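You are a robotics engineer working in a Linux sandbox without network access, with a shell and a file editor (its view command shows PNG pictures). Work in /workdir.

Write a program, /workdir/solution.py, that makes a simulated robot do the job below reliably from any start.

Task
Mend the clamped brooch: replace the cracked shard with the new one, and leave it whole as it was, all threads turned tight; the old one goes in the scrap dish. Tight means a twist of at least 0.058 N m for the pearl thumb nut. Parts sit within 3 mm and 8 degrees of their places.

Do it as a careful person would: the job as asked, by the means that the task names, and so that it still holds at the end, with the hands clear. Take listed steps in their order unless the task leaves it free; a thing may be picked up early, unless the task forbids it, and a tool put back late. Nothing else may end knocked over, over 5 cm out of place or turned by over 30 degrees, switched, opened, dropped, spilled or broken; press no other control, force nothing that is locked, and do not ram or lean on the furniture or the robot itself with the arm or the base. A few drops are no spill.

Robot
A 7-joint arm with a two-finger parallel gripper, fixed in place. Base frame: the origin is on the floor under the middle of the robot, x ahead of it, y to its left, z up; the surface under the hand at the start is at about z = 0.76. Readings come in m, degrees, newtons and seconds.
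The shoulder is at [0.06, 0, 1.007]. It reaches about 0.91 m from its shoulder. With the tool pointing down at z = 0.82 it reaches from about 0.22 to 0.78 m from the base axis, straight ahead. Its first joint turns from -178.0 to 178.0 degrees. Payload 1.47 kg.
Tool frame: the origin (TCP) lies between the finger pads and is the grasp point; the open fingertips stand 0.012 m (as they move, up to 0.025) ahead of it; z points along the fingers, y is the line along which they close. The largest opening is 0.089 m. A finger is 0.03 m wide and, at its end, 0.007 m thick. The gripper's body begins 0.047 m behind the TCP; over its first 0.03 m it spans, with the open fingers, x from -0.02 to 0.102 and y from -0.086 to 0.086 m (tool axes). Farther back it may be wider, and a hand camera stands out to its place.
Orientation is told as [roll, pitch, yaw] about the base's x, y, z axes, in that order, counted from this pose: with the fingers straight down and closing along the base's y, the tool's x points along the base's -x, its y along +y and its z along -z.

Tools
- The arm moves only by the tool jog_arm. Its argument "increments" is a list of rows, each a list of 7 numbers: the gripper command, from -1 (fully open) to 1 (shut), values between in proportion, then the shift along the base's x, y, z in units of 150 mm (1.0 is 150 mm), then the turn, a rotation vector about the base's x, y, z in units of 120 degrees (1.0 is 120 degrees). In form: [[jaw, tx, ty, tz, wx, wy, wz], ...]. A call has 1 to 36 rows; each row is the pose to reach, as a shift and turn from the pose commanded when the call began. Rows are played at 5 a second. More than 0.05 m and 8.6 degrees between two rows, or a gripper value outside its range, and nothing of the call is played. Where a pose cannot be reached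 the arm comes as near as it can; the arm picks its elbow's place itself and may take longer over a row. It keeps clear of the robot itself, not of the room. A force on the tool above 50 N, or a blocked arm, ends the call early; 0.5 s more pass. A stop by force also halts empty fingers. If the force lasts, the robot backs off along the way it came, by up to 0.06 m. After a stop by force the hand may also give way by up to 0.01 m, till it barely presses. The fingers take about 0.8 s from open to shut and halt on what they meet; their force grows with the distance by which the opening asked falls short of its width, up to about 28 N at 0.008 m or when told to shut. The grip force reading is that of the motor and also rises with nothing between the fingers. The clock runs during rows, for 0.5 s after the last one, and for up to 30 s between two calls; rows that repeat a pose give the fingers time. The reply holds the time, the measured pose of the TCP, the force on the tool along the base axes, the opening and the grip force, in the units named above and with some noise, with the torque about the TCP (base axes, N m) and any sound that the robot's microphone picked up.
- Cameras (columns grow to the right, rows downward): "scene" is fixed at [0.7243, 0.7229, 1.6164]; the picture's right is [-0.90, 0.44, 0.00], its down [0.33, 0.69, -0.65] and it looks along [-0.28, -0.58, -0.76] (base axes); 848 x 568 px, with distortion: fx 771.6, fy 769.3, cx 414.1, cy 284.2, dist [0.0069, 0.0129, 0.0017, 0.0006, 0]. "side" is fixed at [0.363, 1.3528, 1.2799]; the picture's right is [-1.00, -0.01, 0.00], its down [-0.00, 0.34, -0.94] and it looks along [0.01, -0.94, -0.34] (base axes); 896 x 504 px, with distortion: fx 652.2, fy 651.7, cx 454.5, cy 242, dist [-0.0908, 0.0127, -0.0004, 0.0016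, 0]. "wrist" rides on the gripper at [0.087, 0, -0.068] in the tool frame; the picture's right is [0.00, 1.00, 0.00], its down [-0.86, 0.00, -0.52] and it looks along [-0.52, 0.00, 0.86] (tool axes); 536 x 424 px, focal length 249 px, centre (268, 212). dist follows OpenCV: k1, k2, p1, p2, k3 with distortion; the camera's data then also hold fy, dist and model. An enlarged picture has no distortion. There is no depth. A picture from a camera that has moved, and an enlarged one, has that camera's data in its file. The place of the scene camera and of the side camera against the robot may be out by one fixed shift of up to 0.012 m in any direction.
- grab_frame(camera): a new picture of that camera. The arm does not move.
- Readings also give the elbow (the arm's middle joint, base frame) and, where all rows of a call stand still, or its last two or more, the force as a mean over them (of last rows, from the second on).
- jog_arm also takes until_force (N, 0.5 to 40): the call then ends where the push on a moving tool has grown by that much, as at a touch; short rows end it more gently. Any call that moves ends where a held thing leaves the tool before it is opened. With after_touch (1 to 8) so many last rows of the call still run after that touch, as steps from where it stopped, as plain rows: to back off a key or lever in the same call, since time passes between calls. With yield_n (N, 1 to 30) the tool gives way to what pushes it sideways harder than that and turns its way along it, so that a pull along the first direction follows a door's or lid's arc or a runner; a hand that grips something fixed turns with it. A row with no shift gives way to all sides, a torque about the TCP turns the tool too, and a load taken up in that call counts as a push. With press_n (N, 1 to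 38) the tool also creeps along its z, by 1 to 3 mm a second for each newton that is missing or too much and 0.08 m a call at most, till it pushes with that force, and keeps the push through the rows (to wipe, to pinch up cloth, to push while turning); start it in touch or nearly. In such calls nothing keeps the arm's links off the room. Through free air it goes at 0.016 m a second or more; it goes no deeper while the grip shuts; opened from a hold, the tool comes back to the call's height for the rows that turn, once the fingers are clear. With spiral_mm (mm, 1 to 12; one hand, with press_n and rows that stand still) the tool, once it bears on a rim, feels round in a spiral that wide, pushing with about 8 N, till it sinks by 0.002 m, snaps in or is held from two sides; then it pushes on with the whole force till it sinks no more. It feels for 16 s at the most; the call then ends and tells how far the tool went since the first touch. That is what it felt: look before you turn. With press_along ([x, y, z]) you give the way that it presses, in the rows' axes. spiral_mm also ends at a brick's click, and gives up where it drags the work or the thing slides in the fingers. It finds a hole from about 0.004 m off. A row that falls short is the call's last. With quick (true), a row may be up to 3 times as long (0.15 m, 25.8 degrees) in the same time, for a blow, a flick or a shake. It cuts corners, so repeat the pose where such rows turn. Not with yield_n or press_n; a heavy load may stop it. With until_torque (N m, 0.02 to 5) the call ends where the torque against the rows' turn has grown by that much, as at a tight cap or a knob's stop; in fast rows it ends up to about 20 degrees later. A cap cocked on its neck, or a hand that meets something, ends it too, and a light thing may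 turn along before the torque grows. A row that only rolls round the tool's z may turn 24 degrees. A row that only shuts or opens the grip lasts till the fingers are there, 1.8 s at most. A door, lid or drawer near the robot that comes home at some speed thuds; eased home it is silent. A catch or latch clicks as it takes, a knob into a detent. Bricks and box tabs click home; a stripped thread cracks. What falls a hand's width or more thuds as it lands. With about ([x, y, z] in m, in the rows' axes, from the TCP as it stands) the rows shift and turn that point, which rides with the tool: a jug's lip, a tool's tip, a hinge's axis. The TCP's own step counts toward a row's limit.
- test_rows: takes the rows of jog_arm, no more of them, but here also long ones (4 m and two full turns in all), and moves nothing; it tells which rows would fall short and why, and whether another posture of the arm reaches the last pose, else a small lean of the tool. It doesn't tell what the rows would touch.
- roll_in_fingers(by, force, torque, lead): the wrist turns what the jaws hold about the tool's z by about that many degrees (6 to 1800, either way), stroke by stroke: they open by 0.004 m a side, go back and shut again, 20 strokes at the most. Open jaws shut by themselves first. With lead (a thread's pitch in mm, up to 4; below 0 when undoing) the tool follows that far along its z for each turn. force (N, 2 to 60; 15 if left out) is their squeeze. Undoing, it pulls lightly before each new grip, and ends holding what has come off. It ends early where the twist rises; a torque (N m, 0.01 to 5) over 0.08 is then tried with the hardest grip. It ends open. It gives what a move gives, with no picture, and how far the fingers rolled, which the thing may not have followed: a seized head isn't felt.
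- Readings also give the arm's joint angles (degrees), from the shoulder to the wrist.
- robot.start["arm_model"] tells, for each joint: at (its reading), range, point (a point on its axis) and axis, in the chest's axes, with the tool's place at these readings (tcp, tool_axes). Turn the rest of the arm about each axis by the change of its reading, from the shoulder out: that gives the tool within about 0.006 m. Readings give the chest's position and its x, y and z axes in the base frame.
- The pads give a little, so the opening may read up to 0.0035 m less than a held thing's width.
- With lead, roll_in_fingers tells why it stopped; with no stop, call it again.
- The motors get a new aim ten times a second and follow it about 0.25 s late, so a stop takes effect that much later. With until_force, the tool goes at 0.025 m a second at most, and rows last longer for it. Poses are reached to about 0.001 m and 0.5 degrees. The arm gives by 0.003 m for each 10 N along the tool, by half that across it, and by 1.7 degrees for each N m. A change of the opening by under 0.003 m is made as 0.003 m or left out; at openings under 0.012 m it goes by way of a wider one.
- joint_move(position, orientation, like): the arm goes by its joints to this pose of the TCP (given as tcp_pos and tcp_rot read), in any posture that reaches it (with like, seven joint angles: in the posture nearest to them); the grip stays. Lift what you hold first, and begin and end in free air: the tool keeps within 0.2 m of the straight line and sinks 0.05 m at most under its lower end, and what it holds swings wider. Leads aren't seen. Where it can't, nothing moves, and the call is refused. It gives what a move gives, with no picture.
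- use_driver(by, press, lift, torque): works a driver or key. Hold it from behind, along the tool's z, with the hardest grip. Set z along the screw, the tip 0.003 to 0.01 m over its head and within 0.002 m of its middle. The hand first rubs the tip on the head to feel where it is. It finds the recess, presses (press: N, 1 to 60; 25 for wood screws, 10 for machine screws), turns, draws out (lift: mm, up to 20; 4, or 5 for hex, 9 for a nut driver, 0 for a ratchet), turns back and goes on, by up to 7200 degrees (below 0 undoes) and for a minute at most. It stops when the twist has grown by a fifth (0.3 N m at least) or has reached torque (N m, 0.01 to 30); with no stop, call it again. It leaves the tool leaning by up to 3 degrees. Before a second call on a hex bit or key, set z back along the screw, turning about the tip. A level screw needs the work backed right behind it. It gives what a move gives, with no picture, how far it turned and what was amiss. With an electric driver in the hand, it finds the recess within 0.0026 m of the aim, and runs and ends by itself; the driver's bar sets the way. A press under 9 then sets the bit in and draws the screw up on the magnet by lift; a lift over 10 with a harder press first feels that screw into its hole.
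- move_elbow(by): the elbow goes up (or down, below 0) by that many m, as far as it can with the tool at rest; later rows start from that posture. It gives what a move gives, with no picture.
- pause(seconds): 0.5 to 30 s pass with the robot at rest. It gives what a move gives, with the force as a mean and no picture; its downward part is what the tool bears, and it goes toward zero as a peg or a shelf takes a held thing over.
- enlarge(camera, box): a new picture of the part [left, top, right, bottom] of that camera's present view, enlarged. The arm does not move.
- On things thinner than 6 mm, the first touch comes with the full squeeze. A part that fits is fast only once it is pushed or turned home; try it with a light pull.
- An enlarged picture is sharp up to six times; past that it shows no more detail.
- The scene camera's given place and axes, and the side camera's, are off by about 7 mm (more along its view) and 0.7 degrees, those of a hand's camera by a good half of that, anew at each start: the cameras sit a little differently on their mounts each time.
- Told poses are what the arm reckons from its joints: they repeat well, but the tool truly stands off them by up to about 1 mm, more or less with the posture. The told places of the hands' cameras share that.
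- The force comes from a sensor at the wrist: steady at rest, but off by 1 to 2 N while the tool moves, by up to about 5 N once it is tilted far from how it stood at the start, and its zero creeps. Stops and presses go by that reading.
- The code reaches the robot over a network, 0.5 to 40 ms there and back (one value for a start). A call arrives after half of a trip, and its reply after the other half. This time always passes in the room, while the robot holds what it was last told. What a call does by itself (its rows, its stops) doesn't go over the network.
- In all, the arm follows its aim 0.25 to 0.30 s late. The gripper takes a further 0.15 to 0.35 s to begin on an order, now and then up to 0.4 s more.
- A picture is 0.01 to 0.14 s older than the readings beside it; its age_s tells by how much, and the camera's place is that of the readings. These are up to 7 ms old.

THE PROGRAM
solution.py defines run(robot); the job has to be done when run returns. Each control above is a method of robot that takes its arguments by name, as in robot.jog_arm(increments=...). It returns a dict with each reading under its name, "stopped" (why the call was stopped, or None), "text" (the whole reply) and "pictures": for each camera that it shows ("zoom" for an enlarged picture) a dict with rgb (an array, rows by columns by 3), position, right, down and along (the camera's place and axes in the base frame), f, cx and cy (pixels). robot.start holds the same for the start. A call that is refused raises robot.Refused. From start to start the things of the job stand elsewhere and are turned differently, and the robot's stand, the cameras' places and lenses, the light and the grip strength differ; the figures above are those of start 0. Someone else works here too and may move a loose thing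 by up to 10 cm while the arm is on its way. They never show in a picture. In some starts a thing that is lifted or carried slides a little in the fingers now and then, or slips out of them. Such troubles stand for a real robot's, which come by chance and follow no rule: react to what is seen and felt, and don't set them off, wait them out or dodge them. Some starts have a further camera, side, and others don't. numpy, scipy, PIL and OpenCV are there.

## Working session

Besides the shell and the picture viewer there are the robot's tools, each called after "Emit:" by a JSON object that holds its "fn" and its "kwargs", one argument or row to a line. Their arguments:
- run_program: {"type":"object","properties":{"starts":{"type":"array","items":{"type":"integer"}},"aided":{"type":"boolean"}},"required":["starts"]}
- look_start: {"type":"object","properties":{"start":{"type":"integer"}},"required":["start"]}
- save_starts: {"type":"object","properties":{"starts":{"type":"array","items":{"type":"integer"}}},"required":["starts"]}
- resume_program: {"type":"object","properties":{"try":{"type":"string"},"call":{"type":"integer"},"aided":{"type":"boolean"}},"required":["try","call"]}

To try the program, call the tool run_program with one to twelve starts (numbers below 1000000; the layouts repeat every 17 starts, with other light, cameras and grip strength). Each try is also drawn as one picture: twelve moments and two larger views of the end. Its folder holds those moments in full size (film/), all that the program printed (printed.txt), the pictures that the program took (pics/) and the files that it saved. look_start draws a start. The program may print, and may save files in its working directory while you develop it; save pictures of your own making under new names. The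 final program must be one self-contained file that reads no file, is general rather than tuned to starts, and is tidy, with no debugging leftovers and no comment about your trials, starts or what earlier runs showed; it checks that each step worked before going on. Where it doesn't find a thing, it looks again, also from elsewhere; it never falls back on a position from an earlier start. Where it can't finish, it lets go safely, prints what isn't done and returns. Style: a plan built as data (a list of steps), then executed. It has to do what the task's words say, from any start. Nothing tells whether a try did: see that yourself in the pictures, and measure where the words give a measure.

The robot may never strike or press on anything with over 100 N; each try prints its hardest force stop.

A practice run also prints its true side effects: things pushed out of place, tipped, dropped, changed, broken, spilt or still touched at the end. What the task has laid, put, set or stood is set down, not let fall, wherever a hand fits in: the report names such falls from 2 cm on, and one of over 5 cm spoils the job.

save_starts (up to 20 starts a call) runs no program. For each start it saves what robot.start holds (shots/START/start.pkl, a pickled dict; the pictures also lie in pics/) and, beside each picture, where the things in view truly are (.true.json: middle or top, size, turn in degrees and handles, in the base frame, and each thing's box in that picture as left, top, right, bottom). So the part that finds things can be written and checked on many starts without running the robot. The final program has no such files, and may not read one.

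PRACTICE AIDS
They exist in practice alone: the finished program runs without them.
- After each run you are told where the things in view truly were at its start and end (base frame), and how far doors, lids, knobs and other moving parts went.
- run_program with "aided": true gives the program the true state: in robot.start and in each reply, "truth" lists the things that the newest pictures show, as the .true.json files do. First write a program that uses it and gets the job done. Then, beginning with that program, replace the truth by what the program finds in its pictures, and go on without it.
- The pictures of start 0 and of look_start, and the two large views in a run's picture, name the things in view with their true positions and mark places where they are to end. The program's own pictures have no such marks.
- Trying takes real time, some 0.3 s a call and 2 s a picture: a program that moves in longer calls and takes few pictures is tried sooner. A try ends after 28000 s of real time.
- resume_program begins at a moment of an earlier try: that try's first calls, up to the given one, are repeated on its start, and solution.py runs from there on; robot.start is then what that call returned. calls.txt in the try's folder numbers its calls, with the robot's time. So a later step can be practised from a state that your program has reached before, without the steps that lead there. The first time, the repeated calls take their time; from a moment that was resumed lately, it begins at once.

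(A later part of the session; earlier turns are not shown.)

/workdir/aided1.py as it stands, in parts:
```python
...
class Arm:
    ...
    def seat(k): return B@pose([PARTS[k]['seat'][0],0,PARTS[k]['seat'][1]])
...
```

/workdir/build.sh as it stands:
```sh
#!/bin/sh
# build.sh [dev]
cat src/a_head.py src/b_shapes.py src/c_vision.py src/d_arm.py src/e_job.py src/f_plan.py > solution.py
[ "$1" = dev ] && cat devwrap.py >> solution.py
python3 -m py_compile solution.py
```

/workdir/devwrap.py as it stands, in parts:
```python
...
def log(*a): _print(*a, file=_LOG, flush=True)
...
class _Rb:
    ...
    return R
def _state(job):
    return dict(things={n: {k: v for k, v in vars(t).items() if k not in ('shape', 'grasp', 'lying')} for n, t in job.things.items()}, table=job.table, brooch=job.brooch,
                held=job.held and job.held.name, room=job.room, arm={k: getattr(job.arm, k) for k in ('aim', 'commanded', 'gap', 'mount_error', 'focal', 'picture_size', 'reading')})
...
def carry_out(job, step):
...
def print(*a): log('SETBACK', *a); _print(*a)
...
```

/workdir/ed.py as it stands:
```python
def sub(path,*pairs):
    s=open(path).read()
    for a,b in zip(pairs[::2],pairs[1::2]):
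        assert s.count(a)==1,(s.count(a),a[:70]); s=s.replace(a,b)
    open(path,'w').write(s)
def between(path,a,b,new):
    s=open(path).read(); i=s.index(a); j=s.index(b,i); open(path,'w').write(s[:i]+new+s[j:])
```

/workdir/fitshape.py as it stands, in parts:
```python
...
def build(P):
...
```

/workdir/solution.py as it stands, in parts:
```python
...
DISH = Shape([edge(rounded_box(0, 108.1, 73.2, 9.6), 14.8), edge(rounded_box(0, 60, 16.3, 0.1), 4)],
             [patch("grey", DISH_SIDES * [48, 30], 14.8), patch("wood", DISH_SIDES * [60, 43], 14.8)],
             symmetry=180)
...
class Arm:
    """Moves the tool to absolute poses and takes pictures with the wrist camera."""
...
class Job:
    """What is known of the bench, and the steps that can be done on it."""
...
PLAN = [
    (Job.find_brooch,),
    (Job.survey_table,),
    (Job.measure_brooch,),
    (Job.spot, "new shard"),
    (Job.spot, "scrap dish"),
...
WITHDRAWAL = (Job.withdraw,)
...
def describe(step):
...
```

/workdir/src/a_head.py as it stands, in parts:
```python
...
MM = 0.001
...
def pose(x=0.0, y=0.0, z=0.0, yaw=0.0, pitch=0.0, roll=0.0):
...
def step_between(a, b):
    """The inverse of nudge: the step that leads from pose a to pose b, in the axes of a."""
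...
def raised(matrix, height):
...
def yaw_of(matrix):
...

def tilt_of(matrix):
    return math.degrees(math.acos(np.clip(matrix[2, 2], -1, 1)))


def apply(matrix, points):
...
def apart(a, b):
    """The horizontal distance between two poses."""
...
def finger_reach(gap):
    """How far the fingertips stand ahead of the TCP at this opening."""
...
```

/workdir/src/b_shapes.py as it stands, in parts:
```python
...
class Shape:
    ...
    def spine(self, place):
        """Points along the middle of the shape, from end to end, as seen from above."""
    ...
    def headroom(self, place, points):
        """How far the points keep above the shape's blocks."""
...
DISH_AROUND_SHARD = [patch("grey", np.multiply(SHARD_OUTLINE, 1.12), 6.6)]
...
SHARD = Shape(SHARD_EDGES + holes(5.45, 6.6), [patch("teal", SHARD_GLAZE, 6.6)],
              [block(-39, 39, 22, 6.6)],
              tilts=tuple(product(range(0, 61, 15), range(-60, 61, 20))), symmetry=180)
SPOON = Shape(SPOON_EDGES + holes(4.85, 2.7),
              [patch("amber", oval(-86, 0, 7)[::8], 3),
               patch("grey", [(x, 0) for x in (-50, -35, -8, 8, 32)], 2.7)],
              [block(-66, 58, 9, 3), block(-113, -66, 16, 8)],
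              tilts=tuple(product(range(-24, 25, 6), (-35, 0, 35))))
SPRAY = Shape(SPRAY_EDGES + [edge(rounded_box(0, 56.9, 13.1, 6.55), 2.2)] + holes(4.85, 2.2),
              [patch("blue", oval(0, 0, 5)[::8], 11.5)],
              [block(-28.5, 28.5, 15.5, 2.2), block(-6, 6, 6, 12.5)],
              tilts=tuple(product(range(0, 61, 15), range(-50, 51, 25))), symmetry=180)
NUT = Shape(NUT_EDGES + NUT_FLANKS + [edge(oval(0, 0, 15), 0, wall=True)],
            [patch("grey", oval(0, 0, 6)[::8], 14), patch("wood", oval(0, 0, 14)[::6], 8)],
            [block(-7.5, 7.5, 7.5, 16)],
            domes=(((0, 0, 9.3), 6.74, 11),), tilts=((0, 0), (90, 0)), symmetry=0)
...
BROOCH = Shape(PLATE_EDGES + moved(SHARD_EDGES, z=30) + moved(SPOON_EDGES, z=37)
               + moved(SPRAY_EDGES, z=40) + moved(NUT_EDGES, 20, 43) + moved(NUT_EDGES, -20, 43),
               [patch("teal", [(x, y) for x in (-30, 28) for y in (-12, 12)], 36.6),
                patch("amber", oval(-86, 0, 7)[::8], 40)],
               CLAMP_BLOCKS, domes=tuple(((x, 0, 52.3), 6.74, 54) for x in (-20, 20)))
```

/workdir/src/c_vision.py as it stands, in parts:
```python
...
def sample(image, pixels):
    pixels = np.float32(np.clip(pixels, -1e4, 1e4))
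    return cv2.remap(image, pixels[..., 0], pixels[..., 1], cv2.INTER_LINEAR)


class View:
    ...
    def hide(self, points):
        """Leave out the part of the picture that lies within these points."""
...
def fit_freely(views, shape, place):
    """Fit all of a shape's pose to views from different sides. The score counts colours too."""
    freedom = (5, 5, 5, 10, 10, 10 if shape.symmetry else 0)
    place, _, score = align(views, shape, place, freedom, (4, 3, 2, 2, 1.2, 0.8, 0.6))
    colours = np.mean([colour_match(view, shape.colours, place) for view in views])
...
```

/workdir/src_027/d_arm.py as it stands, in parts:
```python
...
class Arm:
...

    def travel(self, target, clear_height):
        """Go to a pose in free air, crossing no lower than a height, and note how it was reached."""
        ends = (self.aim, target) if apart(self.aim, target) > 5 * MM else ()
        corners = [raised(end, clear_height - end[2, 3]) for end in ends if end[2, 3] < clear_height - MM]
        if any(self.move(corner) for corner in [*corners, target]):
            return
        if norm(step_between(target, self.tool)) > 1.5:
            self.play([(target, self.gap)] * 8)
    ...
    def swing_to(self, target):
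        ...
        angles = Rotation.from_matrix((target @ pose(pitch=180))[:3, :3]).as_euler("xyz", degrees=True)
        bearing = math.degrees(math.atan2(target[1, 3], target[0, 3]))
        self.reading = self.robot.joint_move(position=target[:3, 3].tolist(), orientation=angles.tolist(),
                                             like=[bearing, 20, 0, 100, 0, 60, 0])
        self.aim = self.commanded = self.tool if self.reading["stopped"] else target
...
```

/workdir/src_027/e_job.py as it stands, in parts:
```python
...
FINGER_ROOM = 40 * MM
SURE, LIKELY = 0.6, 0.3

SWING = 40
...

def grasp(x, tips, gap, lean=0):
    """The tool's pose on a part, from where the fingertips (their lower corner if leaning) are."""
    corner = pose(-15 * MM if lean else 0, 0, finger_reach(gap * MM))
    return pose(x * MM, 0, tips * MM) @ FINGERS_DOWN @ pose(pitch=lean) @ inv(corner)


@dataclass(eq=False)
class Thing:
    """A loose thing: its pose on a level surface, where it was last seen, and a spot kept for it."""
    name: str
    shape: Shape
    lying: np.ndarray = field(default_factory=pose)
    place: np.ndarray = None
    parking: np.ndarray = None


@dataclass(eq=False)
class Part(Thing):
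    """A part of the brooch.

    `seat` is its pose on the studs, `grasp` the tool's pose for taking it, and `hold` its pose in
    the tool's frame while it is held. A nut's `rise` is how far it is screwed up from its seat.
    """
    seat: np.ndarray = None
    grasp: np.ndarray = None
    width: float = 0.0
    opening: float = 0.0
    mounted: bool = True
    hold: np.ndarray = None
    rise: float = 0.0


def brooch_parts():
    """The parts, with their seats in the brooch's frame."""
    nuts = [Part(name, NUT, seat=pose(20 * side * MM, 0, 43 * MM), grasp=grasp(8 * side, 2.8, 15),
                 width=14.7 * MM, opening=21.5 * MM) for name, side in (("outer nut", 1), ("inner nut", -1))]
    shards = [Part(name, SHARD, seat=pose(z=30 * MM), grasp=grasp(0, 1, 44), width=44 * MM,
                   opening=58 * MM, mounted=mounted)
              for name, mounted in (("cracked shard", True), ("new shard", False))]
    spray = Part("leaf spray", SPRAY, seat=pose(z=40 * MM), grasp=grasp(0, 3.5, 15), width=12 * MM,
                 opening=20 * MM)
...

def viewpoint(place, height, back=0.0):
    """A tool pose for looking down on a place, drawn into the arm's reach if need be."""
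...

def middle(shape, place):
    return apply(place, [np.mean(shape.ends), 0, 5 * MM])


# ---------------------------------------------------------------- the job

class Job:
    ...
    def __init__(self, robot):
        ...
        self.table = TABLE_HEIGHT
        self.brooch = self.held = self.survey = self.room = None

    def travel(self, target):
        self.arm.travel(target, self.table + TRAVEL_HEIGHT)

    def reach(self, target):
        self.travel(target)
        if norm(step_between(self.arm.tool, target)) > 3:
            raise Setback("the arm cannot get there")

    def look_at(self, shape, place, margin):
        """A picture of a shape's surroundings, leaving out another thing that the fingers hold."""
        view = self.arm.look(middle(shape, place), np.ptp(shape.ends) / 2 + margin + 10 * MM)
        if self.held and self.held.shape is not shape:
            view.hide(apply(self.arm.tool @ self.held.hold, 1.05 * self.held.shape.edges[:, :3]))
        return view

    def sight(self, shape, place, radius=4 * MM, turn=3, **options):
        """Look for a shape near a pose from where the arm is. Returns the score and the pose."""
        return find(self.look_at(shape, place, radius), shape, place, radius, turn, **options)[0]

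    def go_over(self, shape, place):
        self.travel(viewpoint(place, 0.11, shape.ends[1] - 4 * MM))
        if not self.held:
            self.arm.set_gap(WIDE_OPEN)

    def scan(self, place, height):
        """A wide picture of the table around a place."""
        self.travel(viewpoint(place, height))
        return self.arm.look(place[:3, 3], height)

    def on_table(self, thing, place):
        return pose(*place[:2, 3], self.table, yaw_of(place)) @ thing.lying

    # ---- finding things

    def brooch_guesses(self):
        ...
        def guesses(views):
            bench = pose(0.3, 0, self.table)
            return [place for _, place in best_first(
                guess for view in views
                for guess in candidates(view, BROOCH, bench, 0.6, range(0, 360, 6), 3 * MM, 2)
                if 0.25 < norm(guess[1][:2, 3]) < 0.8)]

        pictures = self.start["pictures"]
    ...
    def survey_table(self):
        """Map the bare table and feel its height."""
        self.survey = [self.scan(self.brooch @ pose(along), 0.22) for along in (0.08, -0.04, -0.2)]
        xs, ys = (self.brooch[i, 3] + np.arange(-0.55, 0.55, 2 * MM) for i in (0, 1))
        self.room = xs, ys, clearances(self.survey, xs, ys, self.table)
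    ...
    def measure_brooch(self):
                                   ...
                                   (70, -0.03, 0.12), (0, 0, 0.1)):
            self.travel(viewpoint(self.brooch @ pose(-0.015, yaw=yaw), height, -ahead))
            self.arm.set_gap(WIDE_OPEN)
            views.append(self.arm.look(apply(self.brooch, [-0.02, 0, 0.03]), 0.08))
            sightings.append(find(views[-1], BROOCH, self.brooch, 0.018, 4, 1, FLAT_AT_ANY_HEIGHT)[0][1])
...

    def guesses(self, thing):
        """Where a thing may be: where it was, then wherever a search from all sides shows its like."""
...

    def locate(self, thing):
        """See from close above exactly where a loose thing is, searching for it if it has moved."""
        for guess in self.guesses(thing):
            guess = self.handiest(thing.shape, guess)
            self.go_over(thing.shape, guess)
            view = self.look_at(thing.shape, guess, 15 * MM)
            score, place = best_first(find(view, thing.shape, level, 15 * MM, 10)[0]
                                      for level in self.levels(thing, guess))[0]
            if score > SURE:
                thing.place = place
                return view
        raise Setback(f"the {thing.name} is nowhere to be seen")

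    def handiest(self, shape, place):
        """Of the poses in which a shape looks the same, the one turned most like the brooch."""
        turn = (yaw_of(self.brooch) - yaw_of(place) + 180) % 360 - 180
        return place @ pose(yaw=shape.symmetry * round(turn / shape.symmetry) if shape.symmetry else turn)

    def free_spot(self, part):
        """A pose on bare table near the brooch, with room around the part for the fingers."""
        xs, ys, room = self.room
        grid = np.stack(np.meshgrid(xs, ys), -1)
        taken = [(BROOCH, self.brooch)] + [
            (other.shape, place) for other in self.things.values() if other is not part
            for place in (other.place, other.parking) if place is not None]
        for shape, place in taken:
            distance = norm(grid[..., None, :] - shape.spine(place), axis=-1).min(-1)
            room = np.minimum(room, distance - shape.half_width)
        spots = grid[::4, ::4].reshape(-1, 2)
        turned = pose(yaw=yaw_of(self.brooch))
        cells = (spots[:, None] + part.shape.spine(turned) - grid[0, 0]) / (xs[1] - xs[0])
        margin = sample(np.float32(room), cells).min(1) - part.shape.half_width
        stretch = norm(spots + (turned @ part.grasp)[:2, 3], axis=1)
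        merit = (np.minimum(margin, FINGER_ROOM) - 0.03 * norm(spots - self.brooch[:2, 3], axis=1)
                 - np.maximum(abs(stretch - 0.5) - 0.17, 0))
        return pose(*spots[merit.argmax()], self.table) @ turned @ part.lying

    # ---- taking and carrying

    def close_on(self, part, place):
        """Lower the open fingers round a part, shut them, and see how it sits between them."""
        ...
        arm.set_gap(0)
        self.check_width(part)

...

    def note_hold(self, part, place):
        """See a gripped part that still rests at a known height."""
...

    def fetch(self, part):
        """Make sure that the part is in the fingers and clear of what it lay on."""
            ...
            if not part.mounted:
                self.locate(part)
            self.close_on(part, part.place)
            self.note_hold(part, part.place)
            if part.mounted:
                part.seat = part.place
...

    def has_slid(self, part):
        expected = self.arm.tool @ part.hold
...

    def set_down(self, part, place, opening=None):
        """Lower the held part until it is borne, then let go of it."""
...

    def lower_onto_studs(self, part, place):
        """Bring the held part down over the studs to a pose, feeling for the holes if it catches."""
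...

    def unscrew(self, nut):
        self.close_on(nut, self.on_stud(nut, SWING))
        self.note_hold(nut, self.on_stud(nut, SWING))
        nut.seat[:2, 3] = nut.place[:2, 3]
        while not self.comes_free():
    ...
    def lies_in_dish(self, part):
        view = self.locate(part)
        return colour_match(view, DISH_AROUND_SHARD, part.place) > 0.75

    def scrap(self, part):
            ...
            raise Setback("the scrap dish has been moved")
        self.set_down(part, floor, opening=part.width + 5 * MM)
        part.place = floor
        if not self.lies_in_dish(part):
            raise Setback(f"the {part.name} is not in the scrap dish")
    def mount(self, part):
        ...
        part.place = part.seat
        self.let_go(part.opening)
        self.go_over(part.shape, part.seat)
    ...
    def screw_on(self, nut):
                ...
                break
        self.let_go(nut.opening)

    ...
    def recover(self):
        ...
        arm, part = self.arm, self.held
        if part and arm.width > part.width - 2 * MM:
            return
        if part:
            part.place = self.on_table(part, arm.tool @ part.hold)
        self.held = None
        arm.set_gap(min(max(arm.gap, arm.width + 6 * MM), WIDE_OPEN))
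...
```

View /workdir/v/a.png

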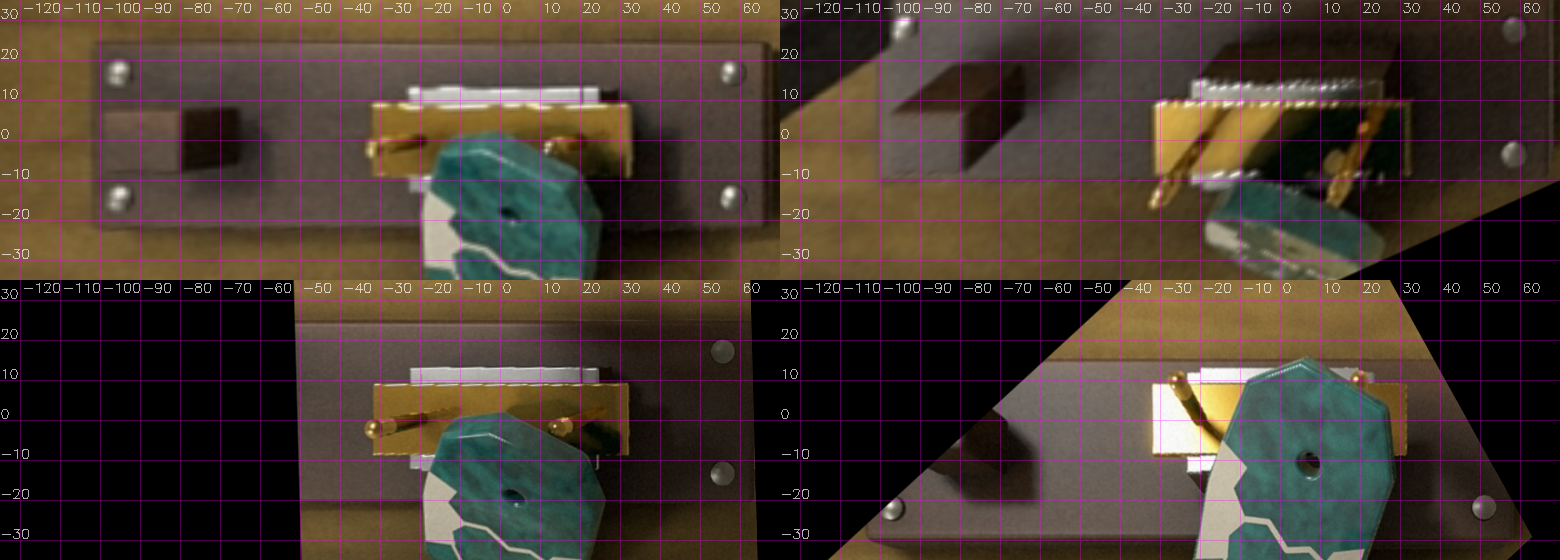

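```bash
cd /workdir && export OMP_NUM_THREADS=1 OPENBLAS_NUM_THREADS=1 && python3 - <<'E'
from ed import *
sub('src/a_head.py','''def tilt_of(''','''def bearing_of(matrix):
    return math.degrees(math.atan2(matrix[1, 3], matrix[0, 3]))


def wrapped(angle):
    return (angle + 180) % 360 - 180


def tilt_of(''')
p='src/c_vision.py'
sub(p,'''    pixels = np.float32(np.clip(pixels, -1e4, 1e4))
''','''    if not pixels.size:
        return np.zeros(pixels.shape[:-1] + image.shape[2:])
    pixels = np.float32(np.clip(pixels, -1e4, 1e4))
''','''    freedom = (5, 5, 5, 10, 10, 10 if shape.symmetry else 0)
''','''    freedom = (5, 5, 5, 10, 10, 10) if shape.symmetry else (5, 5, 5, 10 * (tilt_of(place) > 45), 0, 0)
''')
p='src/d_arm.py'
sub(p,'''        if any(self.move(corner) for corner in [*corners, target]):
            return
''','''        wrist = self.reading["joint angles"][6] + bearing_of(target) - bearing_of(self.aim)
        turn = wrapped(wrist + yaw_of(self.aim) - yaw_of(target)) - wrist
        if abs(turn) > 170:
            self.rise(max(0, clear_height - self.aim[2, 3]))
            self.move(turned(self.aim, [-turn / 2])[0])
        ends = (self.aim, target) if apart(self.aim, target) > 5 * MM else ()
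        corners = [raised(end, clear_height - end[2, 3]) for end in ends if end[2, 3] < clear_height - MM]
        if any(self.move(corner) for corner in [*corners, target]):
            return
''','''and note how it was reached."""
        ends = (self.aim, target) if apart(self.aim, target) > 5 * MM else ()
        corners = [raised(end, clear_height - end[2, 3]) for end in ends if end[2, 3] < clear_height - MM]
''','''and turning as the wrist allows."""
''','''        bearing = math.degrees(math.atan2(target[1, 3], target[0, 3]))
''','','like=[bearing, 20','like=[bearing_of(target), 20')
p='src/e_job.py'
between(p,'def grasp(','def viewpoint','''def grasp(x, tips, gap, lean=0):
    """The tool's pose on a part, from where the fingertips (their lower corner if leaning) are."""
    corner = pose(-15 * MM if lean else 0, 0, finger_reach(gap * MM))
    return pose(x * MM, 0, tips * MM) @ FINGERS_DOWN @ pose(pitch=lean) @ inv(corner)


def pinches(xs, z, width, turns=(0,)):
    """Spots at which the fingers can close across a part, each with the part's width there."""
    return [(pose(x * MM, 0, z * MM, turn), width * MM) for x in xs for turn in turns]


def pinching(spot, width, lean):
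    """The tool's pose with a spot held near the corner of the pads."""
    return spot @ FINGERS_DOWN @ pose(pitch=lean) @ pose(9 * MM, 0, 4 * MM - finger_reach(width))


@dataclass(eq=False)
class Thing:
    """A loose thing: its pose on a level surface, where it was last, and a spot kept for it.

    `settled` tells that it lay level there and has not been touched since.
    """
    name: str
    shape: Shape
    lying: np.ndarray = field(default_factory=pose)
    place: np.ndarray = None
    parking: np.ndarray = None
    settled: bool = True


@dataclass(eq=False)
class Part(Thing):
    """A part of the brooch.

    `seat` is its pose on the studs, `grasp` the tool's pose for taking it, and `hold` its pose in
    the tool's frame while it is held. A nut's `rise` is how far it is screwed up from its seat.
    """
    seat: np.ndarray = None
    grasp: np.ndarray = None
    width: float = 0.0
    opening: float = 0.0
    pinches: list = None
    mounted: bool = True
    hold: np.ndarray = None
    rise: float = 0.0


def brooch_parts():
    """The parts, with their seats in the brooch's frame."""
    all_round = (0, 45, -45, 90)
    nuts = [Part(name, NUT, seat=pose(20 * side * MM, 0, 43 * MM), grasp=grasp(8 * side, 2.8, 15),
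                 width=14.7 * MM, opening=21.5 * MM, pinches=pinches([0], 5.5, 15, all_round))
            for name, side in (("outer nut", 1), ("inner nut", -1))]
    spray = Part("leaf spray", SPRAY, seat=pose(z=40 * MM), grasp=grasp(0, 3.5, 15),
                 width=12 * MM, opening=20 * MM, pinches=pinches([0], 7.5, 12, all_round))
    spoon = Part("spoon", SPOON, pose(z=2 * MM, pitch=2.1), seat=pose(z=37 * MM),
                 grasp=grasp(-57, -3, 8, lean=14), width=7 * MM, opening=18 * MM,
                 pinches=pinches([-55, -35, -15, 5, 25], 1.5, 15))
    shards = [Part(name, SHARD, seat=pose(z=30 * MM), grasp=grasp(0, 1, 44),
                   width=44 * MM, opening=58 * MM, mounted=mounted,
                   pinches=pinches([-20, -10, 0, 10, 20], 3.3, 44) + pinches([0], 3.3, 78, [90]))
              for name, mounted in (("cracked shard", True), ("new shard", False))]
    return [*nuts, spray, spoon, *shards]


''')
sub(p,'''def middle(shape, place):
    return apply(place, [np.mean(shape.ends), 0, 5 * MM])


''','','''        self.brooch = self.held = self.survey = self.room = None
''','''        self.brooch = self.survey = self.room = None
        self.held, self.grip = None, 0.0
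''','''SURE, LIKELY = 0.6, 0.3
''','''SURE, LIKELY = 0.6, 0.45
SEARCH_PATTERN = [(0, 0), (0, 0.16), (0, -0.16), (-0.14, 0.08), (-0.14, -0.08), (0.14, 0.08), (0.14, -0.08)]
''')
between(p,'    def travel(self','    # ---- finding things','''    def travel(self, target):
        self.arm.travel(target, self.table + TRAVEL_HEIGHT)

    def reach(self, target):
        self.travel(target)
        if norm(step_between(self.arm.tool, target)) > 3:
            raise Setback("the arm cannot get there")

    def go_to_look(self, place, height, back=0.0):
        self.travel(viewpoint(place, height, back))
        if not self.held:
            self.arm.set_gap(WIDE_OPEN)

    def go_over(self, shape, place):
        self.go_to_look(place, 0.11, shape.ends[1] - 4 * MM)

    def look_at(self, shape, place, margin):
        """A picture of a shape's surroundings, leaving out another thing that the fingers hold."""
        view = self.arm.look(apply(place, shape.middle), np.ptp(shape.ends) / 2 + margin + 10 * MM)
        if self.held and self.held.shape is not shape:
            view.hide(apply(self.arm.tool @ self.held.hold, 1.05 * self.held.shape.edges[:, :3]))
        return view

    def sight(self, shape, place, radius=4 * MM, turn=3, **options):
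        """Look for a shape near a pose from where the arm is. Returns the score and the pose."""
        return find(self.look_at(shape, place, radius), shape, place, radius, turn, **options)[0]

    def others(self, thing):
        return [other for other in self.things.values() if other is not thing and other.place is not None]

''')
sub(p,'''            bench = pose(0.3, 0, self.table)
            return [place for _, place in best_first(
                guess for view in views
                for guess in candidates(view, BROOCH, bench, 0.6, range(0, 360, 6), 3 * MM, 2)
                if 0.25 < norm(guess[1][:2, 3]) < 0.8)]
''','''            bench = pose(0.3, 0, self.table)
            searches = [Search([view], BROOCH, bench[:3, 3], 0.6, 3 * MM) for view in views]
            found = [guess for search in searches for guess in search.best(turned(bench, range(0, 360, 6)), 2)]
            return [place for _, place in best_first(found) if 0.25 < norm(place[:2, 3]) < 0.8]
''','''        self.survey = [self.scan(self.brooch @ pose(along), 0.22) for along in (0.08, -0.04, -0.2)]
''','''        self.survey = []
        for along in (0.08, -0.04, -0.2):
            self.go_to_look(self.brooch @ pose(along), 0.22)
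            self.survey.append(self.arm.look(apply(self.brooch, [along, 0, 0]), 0.22))
''','''            self.travel(viewpoint(self.brooch @ pose(-0.015, yaw=yaw), height, -ahead))
            self.arm.set_gap(WIDE_OPEN)
''','''            self.go_to_look(self.brooch @ pose(-0.015, yaw=yaw), height, -ahead)
''','''(yaw_of(self.brooch) - yaw_of(place) + 180) % 360 - 180''','wrapped(yaw_of(self.brooch) - yaw_of(place))',
'''    def free_spot(self, part):''','''    def free_spot(self, part, elbow_room=FINGER_ROOM):''','np.minimum(margin, FINGER_ROOM)','np.minimum(margin, elbow_room)',
'''            (other.shape, place) for other in self.things.values() if other is not part
''','''            (other.shape, place) for other in self.others(part)
''','''        turned = pose(yaw=yaw_of(self.brooch))''','''        heading = pose(yaw=yaw_of(self.brooch))''','spine(turned)','spine(heading)','(turned @ part.grasp)','(heading @ part.grasp)','@ turned @ part.lying','@ heading @ part.lying')
between(p,'    def guesses(self, thing):','    def handiest','''    def locate(self, thing):
        """See exactly where a loose thing is, searching for it if it is not where it was left."""
        if thing.settled:
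            thing.place = self.handiest(thing.shape, thing.place)
            self.go_over(thing.shape, thing.place)
            score, place = self.sight(thing.shape, thing.place, 15 * MM, 10)
            if score > SURE:
                thing.place = place
                return
        place = self.search(thing)
        thing.settled = tilt_of(place) < 4
        thing.place = self.handiest(thing.shape, place) if thing.settled else place

    def search(self, thing):
        """The pose of a thing that has been moved or has fallen, sought ever farther off."""
        last, seen = pose(*thing.place[:2, 3], self.table, yaw_of(self.brooch)), []
        for offset in SEARCH_PATTERN:
            for score, guess in self.look_round(thing, last @ pose(*offset), 0.17, 0.1):
                if score > LIKELY and all(apart(guess, place) > 12 * MM for _, place in seen):
                    seen.append(self.look_round(thing, guess, 0.13, 15 * MM)[0])
                    if seen[-1][0] > SURE:
                        return seen[-1][1]
        if not seen or best_first(seen)[0][0] < LIKELY:
            raise Setback(f"the {thing.name} is nowhere to be seen")
        return best_first(seen)[0][1]

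    def look_round(self, thing, place, height, radius):
        """Scored poses of a thing near a place, from three sides, leaving out things like it."""
        centre, views = pose(*place[:2, 3], self.table, yaw_of(self.brooch)), []
        for side in turned(centre, (-55, 0, 55)):
            self.go_to_look(side, height)
            views.append(self.look_at(thing.shape, raised(side, 15 * MM), radius + 20 * MM))
            for other in self.others(thing):
                if other.shape is thing.shape:
                    views[-1].hide(apply(other.place, other.shape.blocks[0]))
        return find_anyhow(views, thing.shape, centre[:3, 3], radius)

''')
between(p,'    def close_on(','    def note_hold','''    def finger_room(self, part, tool, gap):
        """How far the hand, at this pose and opening, keeps above everything but the part."""
        points = apply(tool, np.vstack(hand_blocks(gap)))
        return min(points[:, 2].min() - self.table, BROOCH.headroom(self.brooch, points),
                   *(other.shape.headroom(other.place, points) for other in self.others(part)))

    def close_on(self, part, place):
        """Lower the open fingers round a part, shut them, and feel that it is between them."""
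        arm, target = self.arm, place @ part.grasp
        part.settled, self.grip = False, part.width
        arm.set_gap(part.opening)
        self.reach(raised(target, 24 * MM))
        if arm.lower(24 * MM, 2.5):
            if arm.height_over(target) > 2 * MM:
                raise Setback(f"the fingers met something above the {part.name}")
            arm.rise(1 * MM)
        if not part.mounted:
            score, seen = self.sight(part.shape, place)
            if score < SURE or apart(seen, place) > 3 * MM:
                raise Setback(f"the {part.name} has been moved")
        arm.set_gap(0)
        part.mounted &= arm.width > part.width / 2
        self.check_grip(part)

    def check_grip(self, part):
        if abs(self.arm.width - self.grip) > 2 * MM:
            raise Setback(f"the {part.name} is not squarely between the fingers")

    def best_pinch(self, part):
        """The roomiest way to pinch a part as it lies, with the hand as upright as can be.

        Returns the tool's pose, the opening, and the tool's pose on the part for laying it down.
        """
        ways = []
        for (spot, width), flip in product(part.pinches, range(0, 360, part.shape.symmetry or 180)):
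            there = part.place @ pose(yaw=flip) @ spot
            lean = math.degrees(math.atan2(-there[2, 0], there[2, 2]))
            tool, opening = pinching(there, width, lean), min(width + 12 * MM, WIDE_OPEN)
            room = self.finger_room(part, tool @ pose(z=-4 * MM), opening)
            off_centre = abs(spot[0, 3] - part.shape.middle[0])
            merit = (min(room / MM, 5) - tilt_of(tool @ FINGERS_DOWN) / 6 - max(-lean, 0) / 15
                     - off_centre / (20 * MM) - abs(wrapped(yaw_of(tool) - yaw_of(self.brooch))) / 200)
            ways.append((merit, (tool, opening, pinching(spot, width, np.clip(lean, -20, 60)))))
        return best_first(ways)[0][1]

    def rescue(self, part):
        """Pinch a part that lies askew or hemmed in, and lay it the right way up on open table."""
        arm = self.arm
        target, opening, laying = self.best_pinch(part)
        part.settled = False
        arm.set_gap(opening)
        self.reach(target @ pose(z=-30 * MM))
        if arm.move(target, 1.2 * MM, until_force=2):
            if arm.height_over(target) > 6 * MM:
                raise Setback(f"the fingers met something above the {part.name}")
            arm.rise(1 * MM)
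        arm.set_gap(0)
        if arm.width < 4 * MM:
            raise Setback(f"the fingers missed the {part.name}")
        self.held, self.grip, part.hold = part, arm.width, inv(laying)
        arm.rise(24 * MM, stride=3 * MM)
        spot = self.free_spot(part, 0.09)
        arm.travel(raised(spot @ laying, 0.06), self.table + TRAVEL_HEIGHT + part.shape.radius / 2)
        self.set_down(part, spot)

''')
between(p,'    def fetch(','    def has_slid','''    def lies_handy(self, part):
        return part.settled and self.finger_room(part, part.place @ part.grasp, part.opening) > -2 * MM

    def fetch(self, part):
        """Make sure that the part is in the fingers and clear of what it lay on."""
        if self.held is part:
            return
        if not part.mounted:
            self.locate(part)
            if not self.lies_handy(part):
                self.rescue(part)
                self.locate(part)
            if not self.lies_handy(part):
                raise Setback(f"the {part.name} still lies askew")
        if part.shape is NUT and apart(part.place, part.seat) < 3 * MM:
            self.unscrew(part)
        else:
            self.close_on(part, part.place)
            self.note_hold(part, part.place)
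            if part.mounted:
                part.seat = part.place
        self.held, part.mounted = part, False
        self.arm.rise(24 * MM, stride=3 * MM)
        self.check_grip(part)

''')
between(p,'    def set_down(','    def lower_onto_studs','''    def set_down(self, part, place, slack=8 * MM):
        """Lower the held part until it is borne, then let go of it."""
        self.reach(raised(place @ inv(part.hold), 18 * MM))
        self.check_grip(part)
        if not self.arm.lower(28 * MM):
            raise Setback(f"nothing bears the {part.name}")
        part.place, part.settled = place, True
        self.let_go(slack)

    def let_go(self, slack=7 * MM):
        self.arm.set_gap(min(self.grip + slack, WIDE_OPEN))
        self.held = None
        self.arm.rise(30 * MM, stride=10 * MM)

''')
s=open(p).read().replace('check_width','check_grip').replace('self.let_go(part.opening)','self.let_go()').replace('self.let_go(nut.opening)','self.let_go()')
open(p,'w').write(s)
sub(p,'''    def unscrew(self, nut):
''','''    def unscrew(self, nut):
        if not nut.mounted:
            nut.mounted, nut.rise = True, nut.place[2, 3] - nut.seat[2, 3]
''','''        view = self.locate(part)
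        return colour_match(view, DISH_AROUND_SHARD, part.place) > 0.75
''','''        self.locate(part)
        view = self.look_at(part.shape, part.place, 15 * MM)
        return colour_match(view, DISH_AROUND_SHARD, part.place) > 0.75
''','''        self.set_down(part, floor, opening=part.width + 5 * MM)
        part.place = floor
''','''        self.set_down(part, floor, slack=5 * MM)
''','''        if part and arm.width > part.width - 2 * MM:
            return
        if part:
            part.place = self.on_table(part, arm.tool @ part.hold)
''','''        if part and arm.width > max(self.grip / 2, 4 * MM):
            self.grip = arm.width
            return
        if part:
            part.place = arm.tool @ part.hold
''','slack=8 * MM):','slack=7 * MM):')
E
./build.sh dev && python3 smoke.py && python3 t12.py 218:inner 212:outer 214:leaf 222:outer
```

```text
set aside outer nut: the outer nut is not squarely between the fingers
set aside outer nut: the outer nut is nowhere to be seen
Not done: set aside outer nut, set aside inner nut, set aside leaf spray, set aside spoon, scrap cracked shard, mount new shard, mount spoon, mount leaf spray, screw on inner nut, screw on outer nut, prove tight inner nut, prove tight outer nut, inspect
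calls 81 looks 32
218:inner 1 s [([0.477, 0.469, 0.768], -38.0, 0), ([0.4, 0.533, 0.815], -6.0, 0)] [(0.65, [477.0, 469.0, 764.0], 0)] [0.65, 0.48, 0.47, 0.47, 0.45, 0.43, 0.42, 0.35, 0.35] other [0.48]
212:outer 1 s [([0.45, 0.433, 0.815], -8.0, 0), ([0.45, 0.393, 0.811], -90.0, 0)] [(0.66, [450.0, 433.0, 812.0], 0)] [0.66, 0.58, 0.48, 0.48, 0.47, 0.46, 0.46, 0.45, 0.43] other [0.58]
214:leaf 9 s [([0.4, 0.412, 0.806], -90.0, 0)] [(0.64, [400.0, 412.0, 805.0], 0)] [0.64, 0.53, 0.5, 0.47, 0.47, 0.46, 0.46, 0.45, 0.45] other [0.39]
222:outer 1 s [([0.463, 0.507, 0.768], -19.0, 90), ([0.5, 0.493, 0.811], -90.0, 0)] [(0.68, [463.0, 504.0, 767.0], 90)] [0.68, 0.67, 0.57, 0.49, 0.47, 0.43, 0.42, 0.42, 0.36] other [0.67]
```

```bash
cd /workdir && export OMP_NUM_THREADS=1 OPENBLAS_NUM_THREADS=1 && cat > harness.py <<'E'
"""harness.py RUN STEPNUMBER BODY.py : builds a solution.py that resumes with the saved job state, then runs body(job, robot)."""
import sys,glob,pickle,zlib,base64,os,numpy as np
run,k,body=sys.argv[1:4]
f=sorted(glob.glob(f'runs/{run}/state{int(k):02d}_*'))[0]; st=pickle.load(open(f,'rb'))
xs,ys,c=st['room']; st['room']=xs,ys,np.uint8(np.minimum(c*1000,255))
os.system('./build.sh dev')
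open('solution.py','a').write(f'''
import zlib as _z
_ST=_pk.loads(_z.decompress(_b64.b64decode({base64.b64encode(zlib.compress(pickle.dumps(st))).decode()!r})))
def _restore(robot):
    job=Job.__new__(Job); arm=job.arm=Arm.__new__(Arm); vars(arm).update(_ST['arm']); arm.robot=robot
    job.parts=brooch_parts(); job.dish=Thing('scrap dish',DISH); job.things={{t.name:t for t in [*job.parts,job.dish]}}
    for n,d in _ST['things'].items(): vars(job.things[n]).update({{k:v for k,v in d.items() if k in ('place','parking','seat','mounted','hold','rise','settled')}})
    xs,ys,c=_ST['room']; job.room=xs,ys,c/1000; job.table,job.brooch=_ST['table'],_ST['brooch']; job.held=job.things.get(_ST['held']); job.grip=arm.width; job.survey=None
    return job
FIRST={int(k)}
def rest_of_plan(job):
    for step in PLAN[FIRST:]:
        if not carry_out(job,step): print('FAILED',describe(step)); break
    carry_out(job,WITHDRAWAL)
def run(robot):
    robot=_Rb(robot); body(_restore(robot),robot)
'''+open(body).read())
os.system('python3 -m py_compile solution.py'); print('resume',run,'call',f.split('_')[-1][:-3])
E
python3 - <<'E'
from ed import *
sub('devwrap.py','''def _state(job):''','''_fa = find_anyhow
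def find_anyhow(views, shape, centre, radius):
    R = _fa(views, shape, centre, radius); s, p = R[0]
    log('    ANYHOW r', radius, [round(float(r[0]), 2) for r in R[:5]], apply(p, shape.middle) * 1000, 'yaw', round(yaw_of(p)), 'tilt', round(tilt_of(p)), 'n', p[:3, 2] * 100)
    return R
_se = Job.search
def _s(s, thing):
    try: return _se(s, thing)
    finally: log('    TRUTH', [(t['centre'], t['yaw'], t['tilt']) for t in s.arm.robot.last.get('truth') or [] if thing.name.split()[-1] in t['name'] and 'tilt' in t])
Job.search = _s
_bp = Job.best_pinch
def _b(s, part):
    tool, opening, laying = r = _bp(s, part)
    log('    PINCH at', (inv(part.place) @ tool @ pose(-.009, 0, .02))[:3, 3] * 1000, 'open', round(opening * 1000), 'roll', round(tilt_of(tool @ FINGERS_DOWN)), 'turn', round(wrapped(yaw_of(tool) - yaw_of(s.brooch))), 'lay', round(tilt_of(laying @ FINGERS_DOWN)), 'room', round(s.finger_room(part, tool @ pose(z=-4 * MM), opening) * 1000, 1))
    return r
Job.best_pinch = _b
def _state(job):''',"if k not in ('shape', 'grasp', 'lying')","if k not in ('shape', 'grasp', 'lying', 'pinches')")
E
cat > b_plain.py <<'E'
def body(job,robot):
    for step in PLAN[FIRST:FIRST+2]:
        if not carry_out(job,step): break
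E
python3 harness.py 027_start201 10 b_plain.py
```

```text
resume 027_start201 call 154
```

Emit:
{"fn": "resume_program", "kwargs": {
  "try": "027_start201",
  "call": 154,
  "aided": true
}}

```text
start 201: the program ran to its end; ended at 695 s after 179 calls; force stops 0; side effects: none; picture: runs/029_start201/film.png
truly, at the start (base frame, m): new shard middle [0.287, 0.445, 0.774], turned -70.0 degrees; jewelled spoon middle [0.4, 0.485, 0.798], turned -90.0 degrees; leaf spray middle [0.4, 0.513, 0.806], turned -90.0 degrees; pearl thumb nut middle [0.4, 0.533, 0.811], turned -90.0 degrees; pearl thumb nut middle [0.4, 0.493, 0.811], turned -90.0 degrees; cracked shard middle [0.4, 0.513, 0.793], turned -90.0 degrees; scrap dish top [0.304, 0.605, 0.764], turned -81.0 degrees; shard rest middle [0.287, 0.445, 0.765], turned -74.0 degrees; scrap dish middle [0.304, 0.605, 0.768], turned -81.0 degrees
truly, at the end (base frame, m): new shard middle [0.4, 0.513, 0.793], turned -90.0 degrees; jewelled spoon middle [0.344, 0.246, 0.764], turned -90.0 degrees; leaf spray middle [0.272, 0.306, 0.766], turned -90.0 degrees; pearl thumb nut middle [0.481, 0.456, 0.768], turned -52.0 degrees; pearl thumb nut middle [0.408, 0.313, 0.768], turned -55.0 degrees; cracked shard middle [0.303, 0.605, 0.767], turned 97.0 degrees; scrap dish top [0.304, 0.605, 0.764], turned -81.0 degrees; shard rest middle [0.287, 0.445, 0.765], turned -74.0 degrees; wood blank middle [0.5, 0.36, 0.763], turned -94.0 degrees; scrap dish middle [0.304, 0.605, 0.768], turned -81.0 degrees; polishing cloth middle [0.56, 0.59, 0.761], its own corners [[0.482, 0.653, 0.761], [0.496, 0.515, 0.761], [0.634, 0.531, 0.761], [0.618, 0.668, 0.761]], 96% lying open; wood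 blank middle [0.5, 0.25, 0.763], turned -87.0 degrees; sponge middle [0.6, 0.27, 0.776]; pliers middle [0.698, 0.568, 0.768], turned -85.0 degrees; glue brush middle [0.685, 0.33, 0.765], turned -82.0 degrees; magnifying glass middle [0.79, 0.38, 0.769], turned -86.0 degrees
truly, parts that move: dial turns from 0 (shut) to 355 (open) degrees: 0 at the start, 0 to 0 on the way, 0 at the end; cement box flap turns from 0 (shut) to 150 (open) degrees: -0 at the start, -0 to -0 on the way, -0 at the end
scrap cracked shard: stopped in row 1: the held thing left the tool; the commanded pose is now the measured one
scrap cracked shard: the arm cannot get there
```

```bash
cd /workdir && ls && wc -l src/*.py && ls runs | tail -20
```

```text
CAL.pkl
E0.pkl
P.pkl
__pycache__
aided1.py
b_plain.py
base.py
build.sh
cal1.py
dev.py
devwrap.py
dropwrap.py
ed.py
ex1.py
fitshape.py
harness.py
head1.py
mont.py
pics
runs
shots
show.py
smoke.py
sol_dev_025.py
solution.py
src
src_027
start0
t1.py
t10.py
t11.py
t12.py
t2.py
t3.py
t4.py
t5.py
t6.py
t7.py
t8.py
t9.py
v
vis0.py
   78 src/a_head.py
  152 src/b_shapes.py
  339 src/c_vision.py
  108 src/d_arm.py
  566 src/e_job.py
   55 src/f_plan.py
 1298 total
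026_start211
026_start212
026_start213
026_start214
026_start216
027_start200
027_start201
027_start202
027_start203
027_start206
027_start210
027_start211
027_start213
028_start204
028_start212
028_start214
028_start216
028_start218
028_start222
029_start201
```

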